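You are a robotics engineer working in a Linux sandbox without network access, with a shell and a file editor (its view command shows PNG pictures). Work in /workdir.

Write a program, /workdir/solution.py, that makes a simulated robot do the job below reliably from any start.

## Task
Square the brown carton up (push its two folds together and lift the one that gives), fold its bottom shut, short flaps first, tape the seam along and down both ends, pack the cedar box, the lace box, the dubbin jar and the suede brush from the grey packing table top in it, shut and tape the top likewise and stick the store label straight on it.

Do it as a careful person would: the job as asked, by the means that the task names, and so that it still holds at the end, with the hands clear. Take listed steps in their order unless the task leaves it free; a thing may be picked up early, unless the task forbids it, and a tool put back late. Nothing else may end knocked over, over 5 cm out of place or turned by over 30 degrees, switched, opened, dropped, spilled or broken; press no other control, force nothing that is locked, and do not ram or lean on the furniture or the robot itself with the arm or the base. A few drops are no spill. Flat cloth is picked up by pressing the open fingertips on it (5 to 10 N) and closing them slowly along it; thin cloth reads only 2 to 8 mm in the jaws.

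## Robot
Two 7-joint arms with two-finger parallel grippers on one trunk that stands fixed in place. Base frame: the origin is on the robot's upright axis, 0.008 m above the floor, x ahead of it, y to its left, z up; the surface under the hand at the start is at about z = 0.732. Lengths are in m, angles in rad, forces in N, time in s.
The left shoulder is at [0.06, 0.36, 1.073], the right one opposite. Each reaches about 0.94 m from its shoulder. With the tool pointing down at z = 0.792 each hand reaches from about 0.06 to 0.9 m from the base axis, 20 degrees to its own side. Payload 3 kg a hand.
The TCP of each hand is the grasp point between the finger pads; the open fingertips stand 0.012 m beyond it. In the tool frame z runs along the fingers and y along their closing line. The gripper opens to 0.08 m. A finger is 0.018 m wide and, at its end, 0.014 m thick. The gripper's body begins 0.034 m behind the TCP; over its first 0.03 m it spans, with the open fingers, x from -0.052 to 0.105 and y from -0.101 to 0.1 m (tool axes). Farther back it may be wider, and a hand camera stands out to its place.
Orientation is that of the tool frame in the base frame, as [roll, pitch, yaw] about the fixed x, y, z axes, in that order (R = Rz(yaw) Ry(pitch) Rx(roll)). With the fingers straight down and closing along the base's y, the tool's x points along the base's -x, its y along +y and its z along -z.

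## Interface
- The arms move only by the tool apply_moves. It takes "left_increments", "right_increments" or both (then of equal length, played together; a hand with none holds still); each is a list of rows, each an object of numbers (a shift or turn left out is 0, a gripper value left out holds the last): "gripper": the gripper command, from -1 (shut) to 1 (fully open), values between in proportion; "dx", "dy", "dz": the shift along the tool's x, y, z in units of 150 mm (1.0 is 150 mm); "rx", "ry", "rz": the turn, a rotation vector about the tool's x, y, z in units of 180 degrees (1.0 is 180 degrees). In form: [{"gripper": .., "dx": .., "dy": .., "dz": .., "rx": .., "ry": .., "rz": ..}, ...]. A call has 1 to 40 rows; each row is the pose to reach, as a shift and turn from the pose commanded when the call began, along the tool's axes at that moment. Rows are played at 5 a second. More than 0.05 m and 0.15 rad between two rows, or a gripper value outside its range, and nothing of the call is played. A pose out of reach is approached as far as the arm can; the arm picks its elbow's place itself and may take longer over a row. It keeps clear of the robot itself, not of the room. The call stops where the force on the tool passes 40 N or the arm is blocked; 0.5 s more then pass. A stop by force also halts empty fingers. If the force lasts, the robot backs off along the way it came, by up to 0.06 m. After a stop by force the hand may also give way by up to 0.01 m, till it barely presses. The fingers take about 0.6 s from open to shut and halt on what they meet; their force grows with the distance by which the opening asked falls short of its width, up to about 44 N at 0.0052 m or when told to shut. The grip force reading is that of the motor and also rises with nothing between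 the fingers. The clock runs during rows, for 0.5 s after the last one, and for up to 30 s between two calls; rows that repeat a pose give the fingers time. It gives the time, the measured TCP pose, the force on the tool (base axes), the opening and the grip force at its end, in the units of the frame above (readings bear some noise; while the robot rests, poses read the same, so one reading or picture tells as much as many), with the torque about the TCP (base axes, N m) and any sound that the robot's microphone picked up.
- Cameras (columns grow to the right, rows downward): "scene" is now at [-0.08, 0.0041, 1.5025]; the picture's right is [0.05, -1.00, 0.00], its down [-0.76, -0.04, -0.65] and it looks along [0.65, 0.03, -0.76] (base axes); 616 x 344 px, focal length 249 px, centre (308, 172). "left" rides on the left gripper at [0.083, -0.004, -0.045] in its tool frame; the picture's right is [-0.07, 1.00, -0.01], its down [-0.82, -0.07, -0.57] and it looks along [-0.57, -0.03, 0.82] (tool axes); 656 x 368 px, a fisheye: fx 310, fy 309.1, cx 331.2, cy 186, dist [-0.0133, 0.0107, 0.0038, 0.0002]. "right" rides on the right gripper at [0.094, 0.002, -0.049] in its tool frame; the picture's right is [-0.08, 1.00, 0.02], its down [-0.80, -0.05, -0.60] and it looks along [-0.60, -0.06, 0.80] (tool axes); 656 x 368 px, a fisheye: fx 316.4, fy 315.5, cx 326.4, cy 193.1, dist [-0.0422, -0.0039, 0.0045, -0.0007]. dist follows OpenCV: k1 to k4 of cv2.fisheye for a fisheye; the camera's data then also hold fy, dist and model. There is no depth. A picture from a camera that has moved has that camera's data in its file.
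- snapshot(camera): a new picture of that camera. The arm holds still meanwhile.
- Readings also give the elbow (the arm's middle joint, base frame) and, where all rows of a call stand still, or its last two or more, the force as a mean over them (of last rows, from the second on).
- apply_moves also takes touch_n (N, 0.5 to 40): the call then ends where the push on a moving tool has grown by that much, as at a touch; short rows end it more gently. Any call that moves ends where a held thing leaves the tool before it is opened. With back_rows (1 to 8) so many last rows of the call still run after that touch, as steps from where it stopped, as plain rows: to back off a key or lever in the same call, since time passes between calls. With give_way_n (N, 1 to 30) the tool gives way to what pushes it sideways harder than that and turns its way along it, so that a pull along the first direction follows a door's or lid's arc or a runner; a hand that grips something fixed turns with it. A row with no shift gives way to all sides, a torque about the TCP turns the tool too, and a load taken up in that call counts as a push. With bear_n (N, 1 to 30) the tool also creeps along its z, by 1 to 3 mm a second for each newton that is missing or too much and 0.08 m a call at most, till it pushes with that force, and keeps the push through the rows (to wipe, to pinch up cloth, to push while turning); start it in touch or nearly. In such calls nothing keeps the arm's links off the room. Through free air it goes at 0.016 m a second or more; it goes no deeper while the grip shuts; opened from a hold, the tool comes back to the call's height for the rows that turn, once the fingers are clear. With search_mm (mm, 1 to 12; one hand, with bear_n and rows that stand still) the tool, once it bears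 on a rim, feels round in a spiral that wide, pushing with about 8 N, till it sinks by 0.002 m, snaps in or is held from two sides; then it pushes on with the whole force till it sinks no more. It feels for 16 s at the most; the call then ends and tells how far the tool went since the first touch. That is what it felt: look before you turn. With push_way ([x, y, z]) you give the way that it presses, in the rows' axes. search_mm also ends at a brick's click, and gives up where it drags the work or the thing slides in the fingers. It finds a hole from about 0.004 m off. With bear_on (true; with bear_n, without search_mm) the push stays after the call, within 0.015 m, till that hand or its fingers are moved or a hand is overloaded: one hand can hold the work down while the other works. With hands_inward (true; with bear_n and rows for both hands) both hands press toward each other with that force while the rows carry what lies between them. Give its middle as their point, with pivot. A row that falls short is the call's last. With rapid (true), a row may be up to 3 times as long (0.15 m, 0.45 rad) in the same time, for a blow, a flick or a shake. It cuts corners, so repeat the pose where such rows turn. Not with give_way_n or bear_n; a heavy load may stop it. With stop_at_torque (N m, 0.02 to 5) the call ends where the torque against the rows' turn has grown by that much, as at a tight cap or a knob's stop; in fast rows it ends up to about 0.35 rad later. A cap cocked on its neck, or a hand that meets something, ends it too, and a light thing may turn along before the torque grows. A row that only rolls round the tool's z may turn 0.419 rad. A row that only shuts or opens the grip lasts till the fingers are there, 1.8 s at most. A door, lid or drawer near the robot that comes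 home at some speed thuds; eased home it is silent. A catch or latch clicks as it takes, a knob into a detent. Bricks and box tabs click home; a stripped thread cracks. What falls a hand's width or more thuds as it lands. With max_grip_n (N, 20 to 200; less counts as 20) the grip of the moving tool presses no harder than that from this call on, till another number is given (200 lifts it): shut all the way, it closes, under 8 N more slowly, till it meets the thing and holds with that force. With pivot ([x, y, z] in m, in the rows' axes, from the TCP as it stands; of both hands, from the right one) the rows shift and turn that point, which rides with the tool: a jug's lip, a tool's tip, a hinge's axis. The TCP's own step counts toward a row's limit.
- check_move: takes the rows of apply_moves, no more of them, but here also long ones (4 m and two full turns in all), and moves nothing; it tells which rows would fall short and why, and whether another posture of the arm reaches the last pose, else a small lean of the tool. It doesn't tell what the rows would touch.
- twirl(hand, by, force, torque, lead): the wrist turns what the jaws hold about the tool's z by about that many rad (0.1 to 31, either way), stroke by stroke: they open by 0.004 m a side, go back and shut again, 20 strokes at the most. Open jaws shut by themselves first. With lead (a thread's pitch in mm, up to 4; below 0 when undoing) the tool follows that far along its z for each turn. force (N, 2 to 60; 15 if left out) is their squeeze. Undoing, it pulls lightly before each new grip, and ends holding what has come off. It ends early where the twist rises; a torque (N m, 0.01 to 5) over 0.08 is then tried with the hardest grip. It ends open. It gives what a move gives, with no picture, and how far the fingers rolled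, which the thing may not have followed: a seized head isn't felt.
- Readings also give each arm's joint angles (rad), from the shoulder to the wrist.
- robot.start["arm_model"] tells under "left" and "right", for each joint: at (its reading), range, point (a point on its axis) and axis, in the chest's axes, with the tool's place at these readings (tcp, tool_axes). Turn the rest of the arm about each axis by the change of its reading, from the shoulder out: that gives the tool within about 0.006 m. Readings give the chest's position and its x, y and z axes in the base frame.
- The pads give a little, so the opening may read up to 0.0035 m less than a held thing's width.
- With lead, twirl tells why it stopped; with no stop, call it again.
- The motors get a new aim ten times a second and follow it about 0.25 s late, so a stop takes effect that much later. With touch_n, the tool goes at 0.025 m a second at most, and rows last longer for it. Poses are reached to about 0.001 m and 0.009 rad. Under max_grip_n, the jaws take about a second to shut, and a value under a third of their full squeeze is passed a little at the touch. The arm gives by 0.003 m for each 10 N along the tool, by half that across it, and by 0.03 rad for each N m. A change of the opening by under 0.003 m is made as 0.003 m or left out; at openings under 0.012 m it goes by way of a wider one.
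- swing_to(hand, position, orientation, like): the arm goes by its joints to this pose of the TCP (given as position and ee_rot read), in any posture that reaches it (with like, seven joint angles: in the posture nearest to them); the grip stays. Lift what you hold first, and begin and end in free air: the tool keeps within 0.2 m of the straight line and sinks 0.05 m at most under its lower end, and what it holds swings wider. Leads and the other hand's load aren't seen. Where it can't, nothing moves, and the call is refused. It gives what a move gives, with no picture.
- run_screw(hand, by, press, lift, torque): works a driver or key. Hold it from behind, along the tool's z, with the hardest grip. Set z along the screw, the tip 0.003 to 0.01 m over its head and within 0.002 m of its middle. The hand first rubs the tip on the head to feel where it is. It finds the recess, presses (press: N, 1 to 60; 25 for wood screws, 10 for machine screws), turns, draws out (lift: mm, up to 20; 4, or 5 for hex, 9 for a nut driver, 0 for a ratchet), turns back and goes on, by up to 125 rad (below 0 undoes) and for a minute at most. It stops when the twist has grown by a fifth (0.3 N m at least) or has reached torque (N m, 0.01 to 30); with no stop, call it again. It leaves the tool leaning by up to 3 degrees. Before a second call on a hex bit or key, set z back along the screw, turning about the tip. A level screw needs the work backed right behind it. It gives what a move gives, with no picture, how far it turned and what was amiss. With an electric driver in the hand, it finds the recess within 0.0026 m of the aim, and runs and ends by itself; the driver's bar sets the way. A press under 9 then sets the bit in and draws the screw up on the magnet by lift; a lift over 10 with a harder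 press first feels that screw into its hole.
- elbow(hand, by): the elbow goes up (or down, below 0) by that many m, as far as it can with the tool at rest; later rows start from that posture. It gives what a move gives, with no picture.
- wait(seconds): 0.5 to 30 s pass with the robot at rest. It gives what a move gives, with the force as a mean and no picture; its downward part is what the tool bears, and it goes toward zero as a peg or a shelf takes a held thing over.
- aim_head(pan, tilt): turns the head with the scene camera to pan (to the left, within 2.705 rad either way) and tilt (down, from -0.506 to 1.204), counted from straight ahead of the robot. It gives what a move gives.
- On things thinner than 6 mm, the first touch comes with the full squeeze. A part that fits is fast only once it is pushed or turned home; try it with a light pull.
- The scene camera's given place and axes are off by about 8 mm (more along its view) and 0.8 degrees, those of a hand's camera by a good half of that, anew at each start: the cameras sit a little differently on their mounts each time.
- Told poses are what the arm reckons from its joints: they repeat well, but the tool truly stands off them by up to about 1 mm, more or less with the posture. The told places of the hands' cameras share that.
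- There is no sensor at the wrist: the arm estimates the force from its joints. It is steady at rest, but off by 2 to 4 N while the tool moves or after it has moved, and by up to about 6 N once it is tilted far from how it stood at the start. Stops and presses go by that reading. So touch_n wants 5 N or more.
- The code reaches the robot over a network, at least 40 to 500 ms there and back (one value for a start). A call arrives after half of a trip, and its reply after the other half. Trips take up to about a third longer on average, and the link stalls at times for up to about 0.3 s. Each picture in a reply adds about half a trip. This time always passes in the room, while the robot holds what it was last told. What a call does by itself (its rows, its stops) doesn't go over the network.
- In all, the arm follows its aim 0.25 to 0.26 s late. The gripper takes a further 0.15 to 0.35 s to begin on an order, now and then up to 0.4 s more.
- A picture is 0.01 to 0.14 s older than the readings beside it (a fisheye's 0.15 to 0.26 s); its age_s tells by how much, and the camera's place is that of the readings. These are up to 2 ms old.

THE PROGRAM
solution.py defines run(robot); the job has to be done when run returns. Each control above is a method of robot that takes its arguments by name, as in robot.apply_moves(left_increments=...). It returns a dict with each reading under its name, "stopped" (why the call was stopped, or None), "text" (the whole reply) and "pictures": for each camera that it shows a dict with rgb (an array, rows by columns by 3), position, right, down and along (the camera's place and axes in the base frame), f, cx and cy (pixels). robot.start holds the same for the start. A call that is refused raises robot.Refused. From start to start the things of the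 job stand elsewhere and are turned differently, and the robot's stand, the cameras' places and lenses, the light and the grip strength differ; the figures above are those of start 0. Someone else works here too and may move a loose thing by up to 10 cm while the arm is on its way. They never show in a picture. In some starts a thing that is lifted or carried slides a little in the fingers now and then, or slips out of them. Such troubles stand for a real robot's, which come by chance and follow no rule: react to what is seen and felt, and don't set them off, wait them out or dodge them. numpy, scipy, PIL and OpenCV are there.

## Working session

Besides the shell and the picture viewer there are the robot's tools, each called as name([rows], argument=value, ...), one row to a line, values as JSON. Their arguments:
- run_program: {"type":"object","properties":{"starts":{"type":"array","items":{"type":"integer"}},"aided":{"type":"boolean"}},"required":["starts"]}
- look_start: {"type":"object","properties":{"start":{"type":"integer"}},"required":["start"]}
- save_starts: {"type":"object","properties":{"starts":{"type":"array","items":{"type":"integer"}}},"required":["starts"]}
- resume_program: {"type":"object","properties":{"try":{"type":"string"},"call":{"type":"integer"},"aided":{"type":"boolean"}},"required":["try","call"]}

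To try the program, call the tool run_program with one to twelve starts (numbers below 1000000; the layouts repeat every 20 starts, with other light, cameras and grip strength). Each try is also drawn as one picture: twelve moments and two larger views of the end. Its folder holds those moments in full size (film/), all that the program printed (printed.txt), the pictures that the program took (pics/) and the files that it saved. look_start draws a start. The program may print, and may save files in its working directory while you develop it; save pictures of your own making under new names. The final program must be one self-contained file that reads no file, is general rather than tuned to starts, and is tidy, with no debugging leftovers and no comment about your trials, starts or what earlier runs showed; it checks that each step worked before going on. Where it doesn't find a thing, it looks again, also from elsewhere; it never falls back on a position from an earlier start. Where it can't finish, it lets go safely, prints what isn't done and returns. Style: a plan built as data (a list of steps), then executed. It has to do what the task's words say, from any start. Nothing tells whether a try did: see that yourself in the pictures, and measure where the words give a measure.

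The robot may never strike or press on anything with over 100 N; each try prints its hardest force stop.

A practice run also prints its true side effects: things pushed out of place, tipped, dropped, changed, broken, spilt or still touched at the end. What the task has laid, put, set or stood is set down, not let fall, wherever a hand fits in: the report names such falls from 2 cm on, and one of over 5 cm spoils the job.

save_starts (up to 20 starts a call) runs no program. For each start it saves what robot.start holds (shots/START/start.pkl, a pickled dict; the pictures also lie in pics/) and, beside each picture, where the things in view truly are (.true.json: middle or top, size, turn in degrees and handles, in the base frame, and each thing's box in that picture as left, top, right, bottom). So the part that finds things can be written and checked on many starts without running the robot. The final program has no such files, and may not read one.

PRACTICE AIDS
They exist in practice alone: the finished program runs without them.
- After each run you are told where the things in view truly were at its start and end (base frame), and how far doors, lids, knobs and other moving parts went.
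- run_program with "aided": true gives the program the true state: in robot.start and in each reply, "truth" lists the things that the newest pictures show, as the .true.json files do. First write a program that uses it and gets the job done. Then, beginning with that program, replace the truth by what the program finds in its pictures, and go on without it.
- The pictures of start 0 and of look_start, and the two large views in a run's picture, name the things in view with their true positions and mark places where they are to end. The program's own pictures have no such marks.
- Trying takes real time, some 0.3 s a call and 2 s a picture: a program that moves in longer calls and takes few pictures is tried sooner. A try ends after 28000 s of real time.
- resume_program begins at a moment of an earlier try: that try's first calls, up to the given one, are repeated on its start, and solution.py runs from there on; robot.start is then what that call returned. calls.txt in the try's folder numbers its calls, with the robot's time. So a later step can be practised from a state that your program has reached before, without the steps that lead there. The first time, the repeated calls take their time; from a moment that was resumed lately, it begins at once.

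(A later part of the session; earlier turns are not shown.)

```bash
cd /workdir && sed -n 420,780p src/60_steps.py; cat src/70_plan.py dev/x20.py
```

```text
    """The moves that may help with a fallen gun, best first, each with its arguments or with None if it cannot be."""
    table, home, face_up = bench.things['table'], bench.gun_place, right_side_up(gun)
    standing = [*bench.solids_round('tape gun'), bench.carton.rim.world(block(LONG, SHORT, 0, foot=-RIM_ON_FLAPS)),
                bench.things['label'].world(block(LABEL_LENGTH, LABEL_WIDTH, FEEDER_HEIGHT))]
    solids = [*standing, table.world(block(2, 2, 0.002, foot=-0.1))]

    def is_safe(gun):
        return on_table(table, gun.world(GUN_AXLE)) > 0.07

    def can_go_home(gun):
        return choose_swing(gun, solids, 0.015) or face_up and choose_carry(gun, solids, [lying_gun(home)])

    def can_be_lifted(gun, hands=('right',)):
        return choose_swing(gun, solids, 0.015) or any(any(gun_grips(hand, gun, solids, 0.015)) for hand in hands)

    def is_nearer(moved):
        return np.linalg.norm(moved.p - home.origin) < np.linalg.norm(gun.p - home.origin) - 0.04

    if face_up:
        yield carry_gun, choose_carry(gun, solids, [lying_gun(home)])
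    swing = choose_swing(gun, solids, 0.004)
    if swing:
        landing = max(places_round(home, (-24, -12, 0, 12, 24))[:60], key=lambda place: min(
            0.004, clearance(gun_shape(lying_gun(place)), standing) + 0.01,
            *(ease('right', pose, solids) for pose in laying_gun(place, 0.3)[3:])))
        yield swing_gun, (landing, *swing)
    spots = (lying_gun(place, face_up) for centre in (home, home.moved((gun.p - home.origin) * [1, 1, 0]))
             for place in places_round(centre, range(-180, 180, 30)))
    vacant = (spot for spot in spots if is_safe(spot) and clearance(gun_shape(spot), standing) > 0.015)
    yield carry_gun, choose_carry(gun, solids, filter(can_go_home, vacant), ('right', 'left'))
    for is_better in (can_be_lifted, is_nearer, functools.partial(can_be_lifted, hands=['left'])):
        yield stroke, choose_shove(gun, standing, lambda moved: is_safe(moved) and is_better(moved))


def recover_gun(bench):
    """Bring a gun that has slipped from the fingers back to about its place, right side up."""
    for _ in range(7):
        bench.see_carton({'flaps': HALF_SHUT}, {'flaps': SHUT})
        gun = see_fallen_gun(bench)
        place = Place([*gun.p[:2], bench.gun_place.origin[2]], heading(gun.R[:, 0]))
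        if gun.R[2, 2] > cos(12) and place.near(bench.gun_place, 0.03, 15):
            bench.things['tape gun'] = place
            return
        move, arguments = next((remedy for remedy in remedies(bench, gun) if remedy[1]), (None, None))
        expect(move, 'the hands have no room at the fallen tape gun')
        log('REMEDY', move.__name__, arguments[2:] if move is swing_gun else (arguments[0], arguments[-1]))  # DEV
        move(bench, *arguments)
    raise Trouble('the tape gun does not lie as it should')


class Roller:
    """The held gun's roller at the carton's face. A stage is its axle's (e, up) and the gun's pitch."""

    def __init__(self, arms, face, seat):
        self.arms, self.face, self.seat, self.opening = arms, face, seat, arms.width('right')

    def roll(self, *stages, **options):
        """Tells how far the roller then stands off its aim (e, up)."""
        arms, face, seat = self.arms, self.face, self.seat
        arms.move('right', *[taping(face, *stage, seat) for stage in stages], **options)
        expect(arms.width('right') < self.opening + 0.003, 'the gun is caught and twists in the fingers')
        log('ROLL', stages[-1][2], 'aim', (np.array(stages[-1][:2]) * 1000).round(1), 'give', ((face.local(gun_in_hand(arms.pose('right'), seat, GUN_ROLLER))[::2] - stages[-1][:2]) * 1000).round(1))  # DEV
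        return face.local(gun_in_hand(arms.pose('right'), seat, GUN_ROLLER))[::2] - stages[-1][:2]

    def press(self, touch, way, pitch, newtons, give):
        """Press on where it is to touch, judging the force by the arm's give (m per N). Tells how deep it is aimed."""
        def lag(depth):
            return -self.roll((*np.add(touch, np.multiply(way, depth)), pitch), step=0.004, hold=1) @ way

        free, depth = lag(-0.01), 0.001
        push = (lag(depth) - free) / give
        for _ in range(3):
            depth += (newtons - push) * give + 0.001 * (push < 2)
            push = (lag(depth) - free) / give
            grip_gives = self.arms.width('right') > self.opening + 0.0006
            if push > 0.8 * newtons or grip_gives:
                break
        return depth


def tape_up_far_end(arms, roller):
    face, r = roller.face, ROLLER_RADIUS
    over_seam = taping(face, END - 0.01, r + 0.008, 88, roller.seat)
    arms.move('right', over_seam.moved(0.135 * Z - 0.17 * face.s))
    expect(lower_gun(arms, over_seam) < 0.002, 'the gun has slid in the fingers')
    roller.roll((END + r + 0.02, r + 0.012, 88), (END + r + 0.014, -0.055, 88), step=0.02)
    depth = roller.press((END + r, -0.055), (-1, 0), 88, newtons=8.5, give=0.0011)
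    roller.roll((END + r - depth, -0.003, 88), (END + r - 0.003, 0.008, 88), (END + 0.005, r + 0.012, 88), step=0.007)


def tape_along_seam(arms, roller):
    """The left hand lets go of the flaps once the tape holds them."""
    r = ROLLER_RADIUS
    depth = roller.press((END - 0.009, r), (0, -1), 88, newtons=13, give=0.0003)
    expect(roller.roll((END - 0.009, r - depth, 88))[0] < 0.004, 'the roller slides off the far edge')
    roller.roll((0.02, r - depth, 88), step=0.01, hold=1)
    arms.shift('left', 0.03 * Z, step=0.01)
    arms.shift('left', 0.2 * roller.face.s + 0.05 * Z)
    arms.settle('left')
    roller.roll((-0.045, r - depth, 80), (0.002 - END, r - depth, 72), (-END - 0.01, r + 0.004 - depth, 70), step=0.01)
    roller.seat = (roller.seat[0] + depth - 0.004, roller.seat[1])
    roller.roll(*[(-END - r - 0.008, r, pitch) for pitch in range(70, 17, -13)], step=0.02)


def tape_down_near_end(arms, roller):
    """The left hand holds the carton down meanwhile."""
    face, r = roller.face, ROLLER_RADIUS
    arms.move('left', *[pressing(face, 0.05, s, up, 0.06) for s, up in ((0.2, 0.07), (0, 0.07), (0, 0.025))])
    arms.move('left', pressing(face, 0.05, 0, 0, 0.06), step=0.005)
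    arms.bear('left', 18)
    roller.roll((-END - r - 0.012, -0.006, 18), step=0.008)
    depth = roller.press((-END - r, -0.006), (1, 0), 18, newtons=8.5, give=0.0005)
    roller.roll((depth + 0.001 - END - r, -0.05, 18), step=0.007, hold=1)
    roller.roll(*[(-END - r - 0.012, up, pitch) for up, pitch in ((-0.05, 18), (-0.01, 25), (0.04, 40))], step=0.015)
    arms.shift('left', 0.04 * Z, step=0.015)
    arms.settle('left')


def tape_seen(views, face, points):
    """The share of points along the seam where the colour differs from that of the board on both sides."""
    across = np.linspace([-0.046, -0.017, 0.032], [-0.032, 0.017, 0.046], 8)
    differences = []
    for view in views:
        pixels = view.pixels(face.world(np.reshape(points, (-1, 1, 1, 3)) + across[..., None] * Y))
        colours = np.log(np.median([sample(channel, pixels) for channel in cv2.split(view.rgb)], axis=2))
        differences.append(np.linalg.norm(np.diff(colours), axis=0).min(1) * view.shows(pixels).all((1, 2)))
    log('TAPE', np.max(differences, axis=0).round(2))  # DEV
    return np.mean(np.max(differences, axis=0) > 0.13)


def is_taped(bench):
    """Whether tape is seen all along the shut carton's seam and down both of its ends."""
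    face = bench.carton.face
    over_ends = {hand: Pose(face(0.135 * side, 0.06 * side, 0.08), pointing(-Z, side * (face.e + 0.25 * face.s)))
                 for hand, side in SIDE.items()}
    bench.arms.both([within_reach(hand, pose) for hand, pose in over_ends.items()], hold=1)
    views = bench.look(*HANDS)
    ends = [tape_seen([view], face, [(side * END, 0, -down) for down in (0.012, 0.02, 0.028, 0.036)])
            for view, side in zip(views, (1, -1))]
    return min(tape_seen(views, face, patch(LONG - 0.02, 0, 0, count=(17, 1))), *ends) > 0.9


def hold_flaps_shut(arms, face):
    arms.both((holding_long_flaps(face, 0.1, JAW_LIMIT), lookout('right', 0.12, 0.1)))
    arms.move('left', holding_long_flaps(face, 0.06, JAW_LIMIT))
    closing = ((0.02, 0.08), (0.014, 0.065), (0.01, 0.05), (0.006, 0.035))
    arms.move('left', *[holding_long_flaps(face, up, width) for up, width in closing], step=0.008)
    arms.move('left', holding_long_flaps(face, -0.003, 0.035), step=0.003)
    arms.bear('left', 18)


def tape_seam(bench):
    arms = bench.arms
    if bench.gun_place:
        recover_gun(bench)
    face = carton_at_work_place(bench, {'flaps': HALF_SHUT}, {'flaps': SHUT}).face
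    if min(bench.carton.flaps) > 85 and is_taped(bench):
        bench.gun_place = None
        return
    hold_flaps_shut(arms, face)
    seat = fetch_gun(bench)
    bench.rise('right', height=0.42, step=0.025)
    roller = Roller(arms, face, seat)
    for stretch in (tape_up_far_end, tape_along_seam, tape_down_near_end):
        stretch(arms, roller)
    arms.move('left', watching('left', bench.carton.place))
    roller.roll((-0.08, 0.06, 60), (0.05, 0.07, 80))
    return_gun(bench, roller.seat)
    bench.see_carton({'flaps': SHUT})
    expect(is_taped(bench), 'the tape does not run all along the seam and down both ends')


def turn_over(bench):
    """Turn the carton end over end between both hands, a quarter turn at a time."""
    arms, squeeze = bench.arms, 0.0055
    carton = bench.see_carton({}, {'stance': 'on end', 'flaps': SHUT})
    quarters = [(0, 0.025, (0, 0.003), 'on end', SHUT), (90, 0.088, (0.002, 0), 'upright', OPEN)]
    quarters = quarters[('on flaps', 'on end', 'upright').index(carton.stance):]
    if quarters:
        arms.both(clamping(carton.place, *quarters[0][:2], -0.04, 0.12))
    for start, below, lifts, stance, flaps in quarters:
        place = bench.carton.place
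        arms.both(clamping(place, start, below, -0.015, lifts[0]), step=0.03)
        arms.both(clamping(place, start, below, squeeze, lifts[0]), step=0.003, hold=1)
        path = [clamping(place.toward(bench.work, turn / 90), start + turn, below, squeeze, 0.015)
                for turn in range(0, 91, 10)]
        arms.both(*path, step=0.02, turn=0.1, hold=1)
        arms.both(clamping(bench.work, start + 90, below, squeeze, lifts[1]), step=0.003, hold=2)
        expect((arms.force('left') - arms.force('right')) @ bench.work.s / 2 > 3,
               'the carton slipped from between the hands')
        arms.both(clamping(bench.work, start + 90, below, -0.015, lifts[1]), step=0.005)
        bench.carton = Carton(bench.work, stance, 90, flaps)
        if stance == 'upright':
            arms.both(clamping(bench.work, 180, below, -0.025, 0.02), clamping(bench.work, 180, below, -0.08, 0.18))
    expect(bench.see_carton({}, {'stance': 'on end', 'flaps': SHUT}).stance == 'upright', 'the carton is not upright')


def spread_long_flaps(bench):
    arms, rim = bench.arms, bench.see_carton({}, {'flaps': SPREAD}).rim
    arms.both(spreading(rim, 0, 0.16), spreading(rim, 0, 0.1))
    arms.both(*[spreading(rim, angle) for angle in (*range(0, 106, 15), *range(105, 29, -15))], step=0.012)
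    bench.rise(*HANDS)
    expect(max(bench.see_carton({'flaps': SPREAD}, {}).flaps[::2]) < -40, 'a long flap does not stay out of the way')


def stow(bench, name):
    """Set what the left hand holds down in the carton."""
    arms, (roll, tilt, e, s, up), width = bench.arms, GOODS[name].stow, GOODS[name].size[1]
    bench.rise('left')
    if bench.carton.place.local(arms.aim['left'].p)[1] < 0.1:
        arms.move('left', watching('left', bench.carton.place))
    place = bench.see_carton(hands=['right']).place

    def inside(share, above):
        return reaching_in(place, roll * share, tilt, e * share, s, up + above)

    arms.move('left', inside(0, 0.25 - up), inside(0, 0.16 - up))
    try:
        arms.move('left', inside(0, 0.015), step=0.012)
        try:
            arms.move('left', *[inside(share, 0.015 * (1 - share ** 2)) for share in (0.25, 0.5, 0.75, 1)],
                      step=0.005, turn=0.06, hold=1)
            arms.release('left', width + 0.004, width + 0.008, width + 0.014)
            arms.move('left', inside(1, 0.025), inside(0.66, 0.03), inside(0.33, 0.03), step=0.01, turn=0.08)
        finally:
            arms.move('left', inside(0, 0.03), step=0.01, turn=0.08)
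    finally:
        arms.move('left', inside(0, 0.22 - up), step=0.02)


def seen_in_carton(bench, name):
    """Whether a patch of a thing's colour stands out against the carton's floor."""
    place = bench.carton.place
    bench.rise('left', height=0.25)
    bench.arms.move('left', Pose(place(0, -0.005, 0.25), pointing(-Z, place.s), JAW_LIMIT), hold=1)
    view, = bench.look('left')
    pixels = view.pixels(place.world(patch(LONG - 0.04, SHORT - 0.05, 0.04, count=(60, 33))))
    colour, light = (sample(view.contrast(tint), pixels) for tint in (KINDS[name].tint, 'white'))
    log('PACKED', name, (np.percentile(colour, 97) - np.percentile(colour, 30)) / np.percentile(light, 30))  # DEV
    return np.percentile(colour, 97) - np.percentile(colour, 30) > 0.8 * np.percentile(light, 30)


def pack(bench, name):
    things, work = bench.things, bench.carton.place

    def grip(place):
        return easiest_grip(name, place, round_open_carton(things, name, work))

    for _ in range(3):
        if grip(things[name])[1] > 0.001:
            break
        if not move_aside(bench, [name], work.world(working_needs()[1])):
            bench.seek(name, HANDS)
            break
    take(bench, name, lambda place: grip(place)[:1])
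    try:
        stow(bench, name)
    except Slipped:
        if bench.seek(name, HANDS):
            raise
    expect(seen_in_carton(bench, name), f'the {name} is not seen in the carton')
    del things[name]


def peel_label(bench):
    """Pinch the label by a corner of its free end and peel it off the feeder."""
    arms = bench.arms
    label = bench.hover('right', 'label', lambda place: Pose(place(0.02), pointing(-Z, place.e)), [0.2])
    solids = solids_of(bench.things, [name for name in FIXTURES if name != 'label']) + bench.carton.solids

    def margin(pinch):
        return min(0.008, *(ease('right', peeling(label, *pinch, out, 0, 0.02), solids) for out in (0, 0.034)))

    def corner(*stages, **options):
        arms.move('right', *[peeling(label, *pinch, *stage) for stage in stages], **options)

    pinch = max(((1, 0), (1, 20), (1, 40), (-1, 0), (-1, 20)), key=margin)
    corner((0.034, 0.1, 0.02), (0.034, 0.02, 0.02))
    corner((0.034, 0.003, 0.02), (0.019, -0.003, 0.02), (0.004, -0.003, 0.02), (0, -0.003, 0.02), (0, 0, 0.014),
           step=0.004, hold=2)
    corner((0.002, 0.008, 0), step=0.003, hold=4)
    corner((-0.006, 0.033, 0), (-0.006, 0.07, 0), step=0.005)
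    bench.label_pinch, arms.holds['right'] = pinch, Hold(0, lambda: None)      # a peeled label cannot be put back
    corner((-0.006, 0.14, 0), step=0.015)


def see_label(bench, spot):
    """The place of the label near a spot, as seen from straight above; None if it is not there."""
    bench.arms.move('left', Pose(spot(-0.04, 0, 0.14), pointing(-Z, -spot.e), JAW_LIMIT), hold=1)
    views = bench.look('left')
    marks = [('paper', 1, border(LABEL_LENGTH - 0.006, LABEL_WIDTH - 0.005, 0)),
             ('paper', -1, border(LABEL_LENGTH + 0.012, LABEL_WIDTH + 0.012, 0))]
    place, score = search(views, marks, spot, (0.03, 0.03), range(-30, 31, 3), 0.002)
    fit = fit_outline(views, lambda v: Place(v[:3], v[3]).put([block(LABEL_LENGTH, LABEL_WIDTH, 0.0005)]), place.values,
                      [0.01, 0.01, 0.005, 5], 'paper', spans=(0.004, 0.003, 0.002))
    log('LABEL', score, fit.agreement, spot.local(fit.values[:3]), fit.values[3] - spot.yaw, 'true', spot.local(TL()['centre']), wrap(TL()['yaw'] - 90 - spot.yaw, 180), TL()['foot_top_z'])  # DEV
    return Place(fit.values[:3], fit.values[3]) if score > 0.3 and fit.agreement > 0.6 else None


def lay_label(bench):
    """Hold the label over the carton, square it with the seam by sight, and tack its free end down."""
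    arms, face = bench.arms, bench.see_carton().face
    if not arms.holds['right']:
        arms.move('right', lookout('right', 0.12, 0.1))
        if bench.label_spot and see_label(bench, bench.label_spot):
            return
        arms.move('left', watching('left', bench.carton.place))
        peel_label(bench)
    (side, slant), fixtures = bench.label_pinch, solids_of(bench.things, FIXTURES)

    def margin(spot):
        poses = [laying_label(spot, side, slant, 0.021, 0, 0.01, dip) for dip in (3, -8)]
        return min(0.015, *(ease('right', pose, fixtures) for pose in poses))

    def lay(*stage, dip=3, **options):
        arms.move('right', laying_label(aim, side, slant, *stage, dip=dip), **options)

    spots = [face.shifted(e, LABEL_OFF_SEAM) for e in (0, -0.025, 0.025, -0.05, 0.05)]
    bench.label_spot = spot = aim = max(spots, key=margin)
    lay(0.11, 0, 0.1, step=0.03, turn=0.12)
    for _ in range(2):
        lay(0.03, 0, dip=-8, step=0.015, hold=2)
        label = see_label(bench, spot.shifted(z=0.03))
        if not label and arms.width('right') < 0.0001:
            arms.release('right', 0.014)
        expect(label, 'the label is not seen in the fingers')
        aim = Place(spot(*label.local(aim.origin)[:2]), aim.yaw + spot.yaw - label.yaw)
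    lay(0.021, 0, step=0.004)
    arms.shift('left', 0.14 * spot.s)
    arms.move('left', pressing(spot, 0.032 * side, 0.116, 0.1), pressing(spot, 0.032 * side, 0.007, 0.028))
    arms.move('left', pressing(spot, 0.032 * side, 0.007, -0.004), step=0.004, hold=2)
    arms.holds['right'] = None
    lay(0.021, 0.014, hold=3)
    lay(0.021, 0.014, 0.02, step=0.004)
    lay(0.05, 0.014, 0.03, step=0.008)
    lay(0.1, 0.014, 0.1)
    arms.move('left', pressing(spot, 0.032 * side, 0.007, 0.03), step=0.005)


def press_label(bench):
    """Press the label on from the end that is tacked down."""
    arms, spot, side = bench.arms, bench.label_spot, bench.label_pinch[0]
    arms.move('left', pressing(spot, 0.032 * side, 0, 0.04))
    arms.move('left', *[pressing(spot, e * side, 0, up) for e in (0.01, -0.012, -0.034)
                        for up in (0.023, -0.004, -0.004, -0.004, 0.023)],
              step=0.005)
    bench.rise(*HANDS)
    arms.move('right', lookout('right'))
    label = see_label(bench, spot)
    expect(label and abs(label.yaw - spot.yaw) < 4, 'the label does not lie straight on the carton')


def withdraw(bench):
    bench.rise(*HANDS)
    bench.arms.both([lookout(hand) for hand in HANDS])


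# ---------------------------------------------------------------- the plan

Step = namedtuple('Step', 'what do arguments', defaults=[()])
PLAN = [
    Step('find the things', survey),
    Step('make room on the table', make_room),
    Step('slide the flat carton clear', slide_carton),
    Step('square the carton up', square_up),
    Step('stand it bottom up', stand_on_top),
    Step('fold the short bottom flaps', crease_bottom_short_flaps),
    Step('turn the seam toward the robot', turn_lengthwise),
    Step('fold the long bottom flaps', fold_long_flaps),
    Step('tape the bottom', tape_seam),
    Step('turn the carton over', turn_over),
    Step('bend the long top flaps out', spread_long_flaps),
    *(Step(f'pack the {name}', pack, [name]) for name in GOODS),
    Step('fold the short top flaps', crease_top_short_flaps),
    Step('fold the long top flaps', fold_long_flaps),
    Step('tape the top', tape_seam),
    Step('lay the label on', lay_label),
    Step('press the label down', press_label),
    Step('take the hands away', withdraw),
]


def let_go(bench):
    """Take the empty hands clear, then put back what is held. Tells whether all of that worked."""
    arms, worked = bench.arms, True
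    farthest_across_first = sorted(HANDS, key=lambda hand: SIDE[hand] * arms.aim[hand].p[1])
    empty = [hand for hand in farthest_across_first if not arms.holds[hand]]
    moves = (arms.put_back, arms.back_off, functools.partial(bench.rise, height=0.35), bench.park)
    for move, hand in (*itertools.product(moves, empty), *itertools.product(moves, set(HANDS) - set(empty))):
        try:
            move(hand)
        except Trouble as trouble:
            print(f'While freeing the {hand} hand: {trouble}')
            worked = False
    return worked


def attempt(bench, step):
    for _ in range(6):
        try:
            step.do(bench, *step.arguments)
            return True
        except Trouble as trouble:
            print(f'Trying to {step.what}: {trouble}')
        if not any(let_go(bench) for _ in range(4)):
            break
    return False


def run(robot):
    bench = Bench(robot)
    for number, step in enumerate(PLAN):
        if not attempt(bench, step):
            for hand in HANDS:
                lay_down(bench, hand)
            print('Not done:', '; '.join(left.what for left in PLAN[number:]))
            return
    print('The carton is packed, taped and labelled.')

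def exp(bench):
    """practice only: open the fingers somewhere on the gun's way, then recover"""
    arms = bench.arms; rng = np.random.default_rng(int(abs(bench.carton.place.origin[0]) * 1e7)); score = []
    for n in range(4):
        face = carton_at_work_place(bench, {'flaps': HALF_SHUT}, {'flaps': SHUT}).face
        hold_flaps_shut(arms, face); mode = (n + int(bench.work.yaw)) % 4; u = rng.random()
        try:
            seat = fetch_gun(bench); over = taping(face, END - 0.01, ROLLER_RADIUS + 0.008, 88, seat)
            if mode == 0: arms.shift('right', 0.15 * u * Z)
            else:
                bench.rise('right', height=0.42, step=0.025)
                arms.move('right', over.moved(0.135 * Z - 0.17 * face.s))
                if mode == 1: arms.shift('right', -0.08 * u * (face.s + face.e))
                if mode == 2: arms.shift('right', 0.17 * u * face.s)
                if mode == 3:
                    lower_gun(arms, over.moved(0.1 * u * Z))
            log('DROP', mode, round(u, 2)); arms.release('right', 0.028); arms.shift('right', 0, hold=6)
        except Trouble as x: log("REAL SLIP", x)
        let_go(bench); t0 = arms.readings['time_s']
        for k in range(3):
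            try:
                recover_gun(bench); break
            except Trouble as x:
                log('FAIL', repr(x)[:200], [f.lineno for f in traceback.extract_tb(x.__traceback__)]); print(n, str(x)[:90]); bench.look(); let_go(bench)
        else: print('drop', n, 'mode', mode, 'NOT recovered'); return
        print('drop', n, 'mode', mode, 'recovered in', round(arms.readings['time_s'] - t0))
def attempt(bench, step, _a=attempt):
    if step.what != 'exp': return _a(bench, step)
    try: step.do(bench)
    except Trouble as x: print('exp ended:', x)
    return True
```

```bash
cd /workdir && cat src/55_bench.py; grep -n "def within_reach" -A14 src/*.py | cut -d- -f3- ; grep -n "def lookout" -A22 src/30_poses.py
```

```text
# ---------------------------------------------------------------- the robot at the table

def lookout(hand, forward=0.0, inward=0.0):
    return Pose(np.array([0.38 + forward, (0.47 - inward) * SIDE[hand], 1.15]), upright(180), JAW_LIMIT)


def watching(hand, place):
    """A hand above and beside a place, with its camera turned on it."""
    outward = SIDE[hand] * Y
    return within_reach(hand, Pose(place(z=0.33) + 0.23 * outward, leaning(-outward, 10, outward), JAW_LIMIT))


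class Bench:
    """The robot, and what it knows about the things on the table."""

    def __init__(self, robot):
        self.arms = Arms(robot)
        self.cameras = {'left': Camera((0.003, 0.005)), 'right': Camera((0.003, 0.005)), 'scene': Camera((0.006, 0.01))}
        self.things = {}       # the place of each thing
        self.bites = itertools.cycle((-0.0008, -0.002, 0.0006))      # heights to try at the fold that gives
        self.carton = self.work = self.squaring = self.label_pinch = self.label_spot = None
        self.gun_place = None      # where the tape gun is to go back to

    def look(self, *names):
        views = []
        for name in names or self.cameras:
            picture = self.arms.call('snapshot', camera=name)['pictures'][name]
            tool = self.arms.pose(name).jaws(self.arms.width(name)) if name in HANDS else None
            views.append(View(self.cameras[name], picture, tool))
        return views

    def watch(self, place, hands=HANDS):
        self.arms.go({hand: [watching(hand, place)] for hand in hands}, hold=1)
        views = self.look(*hands, 'scene')
        for hand in hands:
            self.arms.straighten(hand)
        return views

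    def overviews(self, hands=HANDS):
        """Views of the whole table, from one standpoint after another."""
        for forward, inward in ((0, 0), (0.2, 0.1), (0.12, 0.27)):
            self.arms.go({hand: [lookout(hand, forward, inward)] for hand in hands}, hold=1)
            yield self.look(*hands, 'scene')

    def rise(self, *hands, height=0.29, **options):
        """Take hands straight up, clear of all that is on the table."""
        height += self.things['table'].origin[2] if 'table' in self.things else TABLE_HEIGHT
        low = {hand: height - self.arms.aim[hand].p[2] for hand in hands if self.arms.aim[hand].p[2] < height}
        if low:
            self.arms.go({hand: [within_reach(hand, self.arms.aim[hand].moved(share * up * Z)) for share in (0.5, 1)]
                          for hand, up in low.items()}, **options)
            self.arms.settle(*low)

    def descend(self, hand, pose, hold=1):
        """Take a hand across at its present height, and then straight down to a pose."""
        above = within_reach(hand, pose.moved(max(0, self.arms.aim[hand].p[2] - pose.p[2]) * Z))
        self.arms.move(hand, above, pose, hold=hold)

    def park(self, hand):
        """Take an empty hand to its own side, and the arm into an easy posture."""
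        if not self.arms.holds[hand]:
            try:
                self.arms.move(hand, lookout(hand))
            finally:
                self.arms.repose(hand, (0, 0, 0, 2.3, 0, 0.9, 0))

    def solids_round(self, name):
        return solids_of(self.things, [other for other in self.things if other != name]) + self.carton.solids

    def find_fixture(self, name, first_views, around, reach):
        for views in itertools.chain([first_views], self.overviews()):
            place = find(name, views, around, reach)
            if place:
                return place
        raise Trouble(f'the {name} is nowhere to be seen')

    def find(self, name, views, near=None, **options):
        """Look for a thing near a place or on the whole table, and note where it is."""
        table = self.things['table']
        others = solids_of(self.things, [other for other in self.things if other != name and other not in GOODS])
        others += self.carton.solids + self.carton.place.put([block(LONG, SHORT, RIM_UPRIGHT)])

        def allowed(points):
            in_reach = np.linalg.norm(points - SHOULDER['left' if name in GOODS else 'right'], axis=-1) < 1.0
            vacant = clearance(points[..., None, :] + 0.004 * Z, others) > 0.005
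            return in_reach & vacant & (on_table(table, points) > 0)

        around, reach = (near, (0.13, 0.13)) if near else (table.shifted(0.28), (0.28, TABLE_WIDTH / 2))
        place = find(name, views, around, reach, allowed, **options)
        if place:
            self.things[name] = place
        return place

    def seek(self, name, hands):
        """Look for a thing all over the table, and make sure of it from close by. Tells whether it is there."""
        self.rise(*hands)
        known = dict(self.things)
        round_carton = (self.watch(self.carton.place.shifted(e, 0.06), hands) for e in (0.18, -0.15) if name in GOODS)
        for views in itertools.chain(self.overviews(hands), round_carton):
            place = self.find(name, views)
            for view in self.watch(place, hands)[:-1] if place else ():
                seen = self.find(name, [view], near=place)
                if seen and first_hit(self.carton.solids, view.position, seen(z=0.03)) > 1:
                    return True
            self.things.update(known)
        return False

    def find_again(self, hand, name, near):
        expect(self.find(name, self.look(hand), near) or self.seek(name, [hand]), f'the {name} is nowhere to be seen')

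    def hover(self, hand, name, hold, heights):
        """Bring a hand down toward the pose hold(place) at a thing, and find the thing anew from each height."""
        self.rise(hand)
        for _ in range(5):
            for height in heights:
                expected = self.things[name]
                self.descend(hand, within_reach(hand, hold(expected).moved(height * Z).jaws(JAW_LIMIT)))
                place = self.find(name, self.look(hand), near=expected)
                if not (place and place.near(expected, 0.02, 15)):
                    break
            else:
                return place
            self.rise(hand)
            self.find_again(hand, name, expected)
        raise Trouble(f'the {name} does not stay where it is seen')

    def see_carton(self, *guesses, hands=HANDS):
        """Measure the carton. Each guess tells how it may have changed since it was last seen."""
        guesses = [self.carton._replace(**changes) for changes in guesses or [{}]]
        for views in itertools.chain([self.watch(guesses[0].place, hands)], self.overviews(hands)):
            fits = [fit_carton(views, guess) for guess in guesses]
            if max(fit.agreement for fit in fits) < 0.7:
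                fits += [fit_carton(views, relocated(views, guess)) for guess in guesses]
            best = max(fits, key=lambda fit: fit.agreement)
            self.fits = fits  # DEV
            if best.agreement > 0.55:
                self.carton = best.values
                return self.carton
        raise Trouble('the carton does not look as it should')


src/50_layout.py:16:def within_reach(hand, pose):
    """A pose in free air, shifted toward the shoulder or away from it as far as the arm needs."""
    inward = unit((SHOULDER[hand] - pose.p) * [1, 1, 0])
    shifts = sorted(np.arange(-0.3, 0.3, 0.005), key=abs)
    return max((pose.moved(shift * inward) for shift in shifts),
               key=lambda pose: min(slack(hand, pose.p, pose.R[:, 2]), 0.01))


def slack_at(place, poses):
    """The least slack of {hand: poses} that are given about the origin and carried out at that place."""
    return min(slack(hand, place.world([pose.p for pose in path]),
                     np.array([pose.R[:, 2] for pose in path]) @ place.axes)
               for hand, path in poses.items())
```

```bash
cd /workdir && for s in 162 163; do echo "=== $s"; awk '/^DROP 2/{f=1} f' runs/117_start$s/log.txt | cut -c1-210 | head -48; done
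```

```text
=== 162
DROP 2 0.3
  #492 t1175 L2541 l [0.423 0.09  0.938] F[-4 -1 18] w35.2 r* [ 0.625 -0.016  1.253] F[ 1  3 -1] w28.1  heard: thud
  #493 t1177 L2541 l [0.424 0.09  0.938] F[-4 -1 18] w35.2 r* [ 0.625 -0.016  1.253] F[ 1  3 -1] w28.1 
  #494 t1178 L2543 l [0.424 0.09  0.938] F[-4 -1 18] w35.2 r* [ 0.628 -0.05   1.258] F[ 0  5 -1] w28.1 
  #495 t1180 L2543 l* [0.417 0.092 0.971] F[ 0 -2 -2] w35.2 r [ 0.628 -0.05   1.258] F[ 0  4 -1] w28.1 
  #496 t1181 L2543 l* [0.417 0.093 1.095] F[ 0 -2  0] w35.2 r [ 0.628 -0.05   1.258] F[0 4 0] w28.1 
  #497 t1186 L2543 l [0.418 0.093 1.095] F[ 0 -3  1] w35.2 r* [ 0.381 -0.47   1.15 ] F[2 2 0] w79.9 
  #498 t1188 L2543 l [0.418 0.092 1.095] F[-1 -2  0] w35.2 r [ 0.38 -0.47  1.15] F[0 1 0] w79.9 
  #499 t1190 L2543 l* [0.379 0.469 1.149] F[ 0 -2  1] w79.9 r [ 0.38 -0.47  1.15] F[1 2 0] w79.9 
  #500 t1192 L2543 l [0.38 0.47 1.15] F[ 0 -4  0] w79.9 r [ 0.38 -0.47  1.15] F[ 1  1 -1] w79.9 
  #501 t1195 L2055 l* [0.489 0.328 1.076] F[-1 -1  0] w79.9 r* [ 0.489 -0.131  1.076] F[ 1  2 -1] w79.9 
CARTON on flaps [0.489 0.098] 3.3 87.2 [91 90 90 90] agr 0.69 0.77 | true [0.489 0.099 0.872] yaw 3.0 tilt 90 bbf=90 bw=93 fbf=90 ftf=2 lbf=90 lw=87 rbf=90 rw=87
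  #505 t1199 L1951 l* [0.38 0.47 1.15] F[-3 -2  0] w79.9 r* [ 0.379 -0.47   1.15 ] F[ 2  1 -1] w79.9 
FIND leaflet [  0.768  -0.117 -25.431] [1.48 0.78] [-92.  40.]
FIND label [   0.418   -0.532 -187.558] [3.2 1. ] [-2.  1.]
LIKE 0.069
  #509 t1215 L1957 l [0.38 0.47 1.15] F[-1 -2  1] w79.9 r* [ 0.685 -0.18   1.126] F[ 1  0 -1] w79.9 
  #512 t1218 L1958 l [0.38 0.47 1.15] F[-1 -1  1] w79.9 r* [0.615 0.05  1.117] F[ 0  1 -1] w79.9 
LIKE 0.166
FALLEN (array([0.707, 0.029, 0.797]), -128, array([ 0.37, -0.93,  0.  ])) [[0.713, 0.033, 0.795], -129.0, 90, 513]
REMEDY carry_gun ('left', np.float64(0.25))
  #514 t1240 L1970 l* [0.579 0.201 1.149] F[ 0 -3  1] w79.9 r [0.631 0.028 1.115] F[2 1 1] w79.9 stopped in row 11 (right hand): the force on the tool passed its limit at 60 N (the readings are from after the s
FAIL Blocked('stopped in row 11 (right hand): the force on the tool passed its limit at 60 N (the readings are from after the stop) (hand on the other arm); the commanded pose is now the measured one') [2546, 2
  #518 t1242 L2548 l [0.579 0.202 1.149] F[0 0 1] w79.9 r* [0.632 0.026 1.154] F[ 2 -2 -1] w79.9 
  #519 t1243 L2548 l* [0.585 0.212 1.187] F[0 1 1] w79.9 r [0.632 0.027 1.155] F[ 1  0 -1] w79.9 
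  #520 t1247 L2548 l [0.586 0.212 1.187] F[-1  0  1] w79.9 r* [ 0.356 -0.473  1.143] F[2 2 0] w79.9 
  #521 t1248 L2548 l [0.586 0.212 1.187] F[-1  0  2] w79.9 r [ 0.38 -0.47  1.15] F[0 0 0] w79.9 
  #522 t1251 L2548 l* [0.378 0.471 1.154] F[-2 -2  0] w79.9 r [ 0.38  -0.469  1.15 ] F[1 1 0] w79.9 
  #523 t1254 L2548 l [0.38  0.47  1.149] F[ 0 -2  2] w79.9 r [ 0.38 -0.47  1.15] F[0 1 0] w79.9 
  #524 t1257 L2055 l* [0.489 0.328 1.076] F[-2 -1  1] w79.9 r* [ 0.489 -0.132  1.076] F[0 1 0] w79.9 
CARTON on flaps [0.49  0.099] 3.5 86.7 [90 90 90 90] agr 0.68 0.75 | true [0.489 0.099 0.872] yaw 3.0 tilt 90 bbf=90 bw=93 fbf=90 ftf=2 lbf=90 lw=87 rbf=90 rw=87
  #528 t1261 L1951 l* [0.38 0.47 1.15] F[-1 -2  0] w79.9 r* [ 0.38  -0.47   1.151] F[1 2 0] w79.9 
FIND leaflet [  0.768  -0.116 -25.401] [1.44 0.78] [-87.  42.]
FIND label [   0.418   -0.532 -187.054] [3.2 1. ] [-2.  1.]
LIKE 0.064
  #532 t1277 L1957 l [0.38 0.47 1.15] F[ 0 -3  1] w79.9 r* [ 0.686 -0.181  1.126] F[0 1 0] w79.9 
  #535 t1281 L1958 l [0.38 0.47 1.15] F[-1 -2  1] w79.9 r* [0.616 0.05  1.117] F[ 0  1 -1] w79.9 
LIKE 0.17
FALLEN (array([0.709, 0.031, 0.797]), -129, array([ 0.36, -0.93, -0.  ])) [[0.713, 0.033, 0.795], -129.0, 90, 536]
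REMEDY carry_gun ('left', np.float64(0.25))
  #537 t1302 L1970 l* [0.586 0.191 1.149] F[-3 -5 -1] w79.9 r [0.641 0.015 1.111] F[ 4 -5 -3] w79.9 stopped in row 11 (right hand): the force on the tool passed its limit at 52 N (the readings are from after th
FAIL Blocked('stopped in row 11 (right hand): the force on the tool passed its limit at 52 N (the readings are from after the stop) (hand on the other arm); the commanded pose is now the measured one') [2546, 2
  #541 t1304 L2548 l [0.586 0.196 1.15 ] F[1 0 1] w79.9 r* [0.636 0.022 1.155] F[ 2  1 -1] w79.9 
  #542 t1305 L2548 l* [0.592 0.206 1.188] F[-2 -1 -1] w79.9 r [0.636 0.022 1.155] F[2 2 0] w79.9 
  #543 t1308 L2548 l [0.593 0.206 1.187] F[0 0 0] w79.9 r* [ 0.346 -0.468  1.143] F[ 0  2 -1] w79.9 
  #544 t1310 L2548 l [0.593 0.206 1.187] F[-1  0  0] w79.9 r [ 0.38 -0.47  1.15] F[1 1 1] w79.9 
  #545 t1312 L2548 l* [0.378 0.473 1.154] F[-1 -1  2] w79.9 r [ 0.38 -0.47  1.15] F[ 0  1 -1] w79.9 
  #546 t1315 L2548 l [0.38 0.47 1.15] F[-1 -3  1] w79.9 r [ 0.38 -0.47  1.15] F[ 2  0 -1] w79.9 
=== 163
DROP 2 0.97
  #223 t455 L2541 l [0.435 0.161 0.936] F[-2  0 18] w34.0 r* [0.626 0.193 1.251] F[1 1 1] w27.8  heard: thud, thud
  #224 t457 L2541 l [0.435 0.161 0.936] F[-2  0 18] w34.0 r* [0.626 0.193 1.251] F[1 1 1] w27.8 
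  #225 t458 L2543 l [0.435 0.161 0.936] F[-2  0 18] w34.0 r* [0.634 0.158 1.255] F[2 0 0] w27.8 
  #226 t459 L2543 l* [0.428 0.161 0.969] F[-1  1  1] w35.0 r [0.635 0.159 1.255] F[1 0 0] w27.8 
  #227 t461 L2543 l* [0.427 0.161 1.093] F[-1 -1 -1] w35.0 r [0.635 0.158 1.255] F[1 0 1] w27.8 
  #228 t466 L2543 l [0.428 0.161 1.093] F[ 0  0 -1] w35.0 r* [ 0.38  -0.47   1.149] F[0 0 2] w80.0 
  #229 t467 L2543 l [0.428 0.161 1.093] F[ 0  0 -1] w35.0 r [ 0.38 -0.47  1.15] F[0 0 1] w80.0 
  #230 t469 L2543 l* [0.38  0.469 1.151] F[ 1 -2  1] w79.6 r [ 0.38 -0.47  1.15] F[0 0 1] w80.0 
  #231 t470 L2543 l [0.38 0.47 1.15] F[-1  0 -1] w79.6 r [ 0.38 -0.47  1.15] F[0 1 2] w80.0 
  #232 t473 L2055 l* [0.494 0.407 1.074] F[0 0 0] w79.6 r* [ 0.494 -0.052  1.074] F[0 0 0] w80.0 
  #236 t475 L2055 l [0.494 0.407 1.074] F[ 0  1 -1] w79.6 r [ 0.495 -0.053  1.074] F[-1  0  1] w80.0 
CARTON on flaps [0.489 0.177] 13.9 86.4 [53 90 51 90] agr 0.73 0.55 | true [0.489 0.177 0.871] yaw 13.0 tilt 90 bbf=53 bw=92 fbf=53 lbf=89 lw=88 rbf=89 rw=88
  #237 t479 L1951 l* [0.38 0.47 1.15] F[-1  0 -1] w79.6 r* [ 0.38 -0.47  1.15] F[0 0 0] w80.0 
FIND leaflet [ 0.858  0.189 32.311] [0.56 0.34] None
FIND label [   0.674   -0.252 -165.538] [3.17 0.88] [3. 2.]
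LIKE -0.011
FALLEN None [[0.648, -0.104, 0.774], 23.0, 0, 211]
  #241 t493 L1951 l* [0.58 0.37 1.15] F[ 0  0 -2] w79.6 r* [ 0.579 -0.37   1.15 ] F[0 0 1] w80.0 
FIND leaflet none
FIND label [   0.672   -0.253 -166.475] [3.25 0.99] [1. 1.]
LIKE 0.049
  #245 t509 L1957 l [0.58 0.37 1.15] F[ 0  0 -1] w79.6 r* [ 0.729 -0.016  1.127] F[0 0 1] w80.0 
  #248 t512 L1958 l [0.58 0.37 1.15] F[0 0 0] w79.6 r* [0.594 0.152 1.117] F[1 0 1] w80.0 
LIKE 0.134
FALLEN (array([0.745, 0.191, 0.795]), -154, array([ 0.37, -0.93,  0.  ])) [[0.746, 0.192, 0.794], -153.0, 90, 249]
REMEDY carry_gun ('left', np.float64(0.25))
  #250 t532 L1970 l* [0.61  0.33  1.148] F[ 2 -1  0] w79.6 r [0.609 0.135 1.115] F[ 3 -2  0] w80.0 stopped in row 3 (left hand): the force on the tool passed its limit at 77 N (the readings are from after the s
FAIL Blocked('stopped in row 3 (left hand): the force on the tool passed its limit at 77 N (the readings are from after the stop) (hand on the other arm); the commanded pose is now the measured one') [2546, 206
  #254 t534 L2548 l [0.608 0.331 1.149] F[-1  0 -1] w79.6 r* [0.614 0.13  1.154] F[ 1 -1  1] w80.0 
  #255 t536 L2548 l* [0.61  0.331 1.189] F[ 1  0 -1] w79.6 r [0.614 0.129 1.153] F[ 1 -1  1] w80.0 
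  #256 t540 L2548 l [0.61  0.331 1.189] F[ 1  0 -1] w79.6 r* [ 0.356 -0.474  1.129] F[1 1 1] w80.0 
  #257 t543 L2548 l [0.61  0.331 1.189] F[0 0 0] w79.6 r [ 0.38 -0.47  1.15] F[1 0 1] w80.0 
  #258 t545 L2548 l* [0.374 0.465 1.16 ] F[ 0 -2 -1] w79.6 r [ 0.38  -0.471  1.15 ] F[0 1 2] w80.0 
  #259 t548 L2548 l [0.38 0.47 1.15] F[-1 -1  0] w79.6 r [ 0.38 -0.47  1.15] F[0 1 2] w80.0 
  #260 t551 L2055 l* [0.489 0.408 1.075] F[ 0  0 -1] w79.6 r* [ 0.489 -0.052  1.074] F[-1  0  1] w80.0 
  #264 t553 L2055 l [0.489 0.407 1.075] F[-1  1 -1] w79.6 r [ 0.489 -0.053  1.074] F[-1  0  1] w80.0 
  #265 t554 L2055 l [0.489 0.407 1.075] F[ 1  0 -1] w79.6 r [ 0.489 -0.053  1.074] F[0 0 0] w80.0 
CARTON on flaps [0.489 0.177] 13.9 86.9 [54 90 52 90] agr 0.76 0.60 | true [0.489 0.177 0.871] yaw 13.0 tilt 90 bbf=53 bw=92 fbf=53 lbf=89 lw=88 rbf=89 rw=88
  #266 t558 L1951 l* [0.38 0.47 1.15] F[ 0  1 -1] w79.6 r* [ 0.38  -0.471  1.15 ] F[0 0 1] w80.0 
FIND leaflet [ 0.86   0.191 31.271] [0.59 0.34] None
FIND label [   0.674   -0.252 -165.152] [3.17 0.89] [3. 2.]
LIKE -0.01
FALLEN None [[0.746, 0.192, 0.794], -153.0, 90, 253]
  #270 t570 L1951 l* [0.58 0.37 1.15] F[ 1  1 -2] w79.6 r* [ 0.58 -0.37  1.15] F[1 0 2] w80.0 
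FIND leaflet none
FIND label [   0.672   -0.253 -166.299] [3.27 0.99] [1. 1.]
LIKE 0.011
```

```bash
cd /workdir && for s in 158 160; do echo "=== $s"; awk '/^DROP 2/{f=1} f' runs/117_start$s/log.txt | grep -v -E 'L2548|L2543|L2055|L1951|^FIND|^CARTON' | cut -c1-190 | head -42; done
```

```text
=== 158
DROP 2 0.88
  #278 t579 L2541 l [0.42  0.189 0.926] F[-3  1  4] w34.8 r* [0.613 0.207 1.24 ] F[-1 -3 -2] w28.1 stopped in row 2 (left hand): the force on the tool passed its limit at 40 N (the readings 
REAL SLIP stopped in row 2 (left hand): the force on the tool passed its limit at 40 N (the readings are from after the stop); the commanded pose is now the measured one
LIKE 0.309
  #296 t621 L1957 l [0.38 0.47 1.15] F[ 0  1 -1] w79.7 r* [0.751 0.    1.062] F[0 1 1] w79.9 
  #299 t625 L1958 l [0.38 0.47 1.15] F[-2  0 -1] w79.7 r* [0.63  0.147 1.052] F[0 0 0] w79.9 
LIKE 0.439
FALLEN (array([0.859, 0.284, 0.761]), 120, array([0., 0., 1.])) [[0.617, 0.028, 0.761], -8.0, 0, 267]
REMEDY stroke ('left', array([-0.048, -0.013,  0.   ]))
  #301 t660 L1711 l* [0.833 0.311 0.829] F[ 0  2 -1] w0.0 r [0.631 0.146 1.052] F[0 0 0] w79.9 
  #302 t663 L1712 l* [0.834 0.311 0.802] F[-2 -1  4] w0.0 r [0.63  0.146 1.052] F[0 0 0] w79.9 
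  #303 t667 L1713 l* [0.787 0.298 0.802] F[4 1 6] w0.0 r [0.63  0.146 1.052] F[0 0 0] w79.9 
  #304 t669 L1715 l* [0.785 0.298 0.847] F[-2  0 -2] w0.0 r [0.63  0.146 1.052] F[-1  1 -1] w79.9  left hand out of reach, approached as far as the arm can: row 2 (row 2: the arm would meet 
FAIL Blocked('out of reach') [2546, 2064, 1715, 1507, 367]
LIKE 0.294
  #325 t714 L1957 l [0.38 0.47 1.15] F[ 0  1 -1] w79.9 r* [0.744 0.009 1.062] F[0 1 0] w79.9 
  #328 t718 L1958 l [0.38 0.47 1.15] F[-2  1 -1] w79.9 r* [0.618 0.161 1.052] F[0 1 0] w79.9 
LIKE 0.466
FALLEN (array([0.81 , 0.273, 0.761]), 120, array([ 0., -0.,  1.])) [[0.813, 0.277, 0.761], 119.0, 0, 307]
REMEDY stroke ('left', array([-0.043, -0.025,  0.   ]))
  #330 t752 L1711 l* [0.785 0.299 0.996] F[-2  1 -1] w0.0 r [0.619 0.161 1.052] F[0 2 0] w79.9  left hand out of reach, approached as far as the arm can: row 16 (row 16: the arm would meet t
FAIL Blocked('out of reach') [2546, 2064, 1711, 1514, 372, 367]
LIKE 0.295
  #352 t795 L1957 l [0.38 0.47 1.15] F[-1  0 -2] w79.9 r* [0.744 0.009 1.062] F[-1  1  1] w79.9 
  #355 t799 L1958 l [0.38 0.47 1.15] F[-2  0 -2] w79.9 r* [0.62  0.161 1.052] F[0 1 0] w79.9 
LIKE 0.475
FALLEN (array([0.812, 0.273, 0.761]), 120, array([ 0., -0.,  1.])) [[0.813, 0.277, 0.761], 119.0, 0, 333]
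REMEDY stroke ('left', array([-0.043, -0.025,  0.   ]))
  #357 t833 L1711 l* [0.786 0.299 0.996] F[-1 -1 -1] w0.0 r [0.62  0.161 1.052] F[0 0 1] w79.9  left hand out of reach, approached as far as the arm can: row 17 (row 17: the arm would meet t
FAIL Blocked('out of reach') [2546, 2064, 1711, 1514, 372, 367]
=== 160
DROP 2 0.83
  #184 t373 L2541 l [0.487 0.066 0.924] F[-1  1 18] w34.2 r* [0.683 0.047 1.238] F[2 0 1] w27.8  heard: thud, thud
  #185 t376 L2541 l [0.487 0.066 0.924] F[-1  1 18] w34.2 r* [0.683 0.047 1.238] F[2 0 2] w27.8 
LIKE 0.021
  #201 t419 L1957 l [0.38 0.47 1.15] F[ 0  0 -1] w80.0 r* [ 0.748 -0.081  1.112] F[ 0 -1  0] w79.7 
  #204 t421 L1957 l [0.38 0.47 1.15] F[0 0 0] w80.0 r [ 0.748 -0.082  1.112] F[0 0 0] w79.7 
  #205 t425 L1958 l [0.38 0.47 1.15] F[0 0 0] w80.0 r* [0.635 0.114 1.102] F[0 0 1] w79.7 
LIKE 0.133
FALLEN (array([0.769, 0.131, 0.782]), -139, array([ 0.36, -0.93,  0.01])) [[0.774, 0.134, 0.781], -141.0, 90, 206]
REMEDY carry_gun ('left', np.float64(0.31))
  #207 t446 L1970 l* [0.638 0.226 1.15 ] F[1 0 1] w80.0 r [0.652 0.091 1.1  ] F[ 0 -1  0] w79.7 stopped in row 17 (left hand): the force on the tool passed its limit at 54 N (the readings ar
FAIL Blocked('stopped in row 17 (left hand): the force on the tool passed its limit at 54 N (the readings are from after the stop) (hand on the other arm); the commanded pose is now the meas
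LIKE 0.014
FALLEN None [[0.774, 0.134, 0.781], -141.0, 90, 210]
LIKE 0.078
  #229 t506 L1957 l* [0.749 0.384 1.115] F[ 0 -1  0] w80.0 r [ 0.58 -0.37  1.15] F[0 0 1] w79.7 
  #232 t510 L1958 l* [0.678 0.153 1.105] F[ 1  0 -1] w80.0 r [ 0.58 -0.37  1.15] F[0 0 0] w79.7 
LIKE 0.23
  #234 t529 L1961 l* [0.38 0.47 1.15] F[-1  0  1] w80.0 r [ 0.58  -0.369  1.15 ] F[0 1 1] w79.7 
  #235 t530 L1961 l [0.38 0.47 1.15] F[ 0 -1  1] w80.0 r [ 0.58 -0.37  1.15] F[0 2 1] w79.7 
FALLEN (array([0.77 , 0.129, 0.783]), -142, array([ 0.36, -0.93,  0.03])) [[0.774, 0.134, 0.781], -141.0, 90, 233]
REMEDY carry_gun ('left', np.float64(0.33999999999999997))
  #236 t538 L1970 l* [0.751 0.093 0.874] F[ 1  0 -1] w80.0 r [ 0.58 -0.37  1.15] F[0 0 1] w79.7 
  #237 t540 L1971 l* [0.749 0.097 0.857] F[ 1 -1  1] w80.0 r [ 0.58 -0.37  1.15] F[0 0 1] w79.7 stopped in row 6 (left hand): the force on the tool changed by as much as was asked; the comma
  #238 t542 L1972 l* [0.749 0.095 0.861] F[ 1 -1  7] w0.0 r [ 0.579 -0.37   1.15 ] F[0 0 1] w79.7 
FAIL Trouble('the fingers do not get hold of the tape gun') [2546, 2064, 1986, 1972, 66]
LIKE 0.052
  #258 t586 L1957 l [0.38 0.47 1.15] F[ 0 -2  1] w80.0 r* [ 0.759 -0.101  1.113] F[0 0 2] w79.7 
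  #261 t591 L1958 l [0.38 0.47 1.15] F[ 0 -1  1] w80.0 r* [0.649 0.098 1.103] F[0 1 2] w79.7 
LIKE 0.152
FALLEN (array([0.784, 0.113, 0.783]), -133, array([ 0.37, -0.93, -0.  ])) [[0.788, 0.117, 0.781], -135.0, 90, 262]
REMEDY carry_gun ('left', np.float64(0.28))
  #263 t611 L1970 l* [0.596 0.246 1.15 ] F[-2  1  1] w80.0 r [0.664 0.075 1.098] F[ 1 -1 -2] w79.7 stopped in row 10 (left hand): the force on the tool passed its limit at 52 N (the readings
FAIL Blocked('stopped in row 10 (left hand): the force on the tool passed its limit at 52 N (the readings are from after the stop) (hand on the other arm); the commanded pose is now the meas
```

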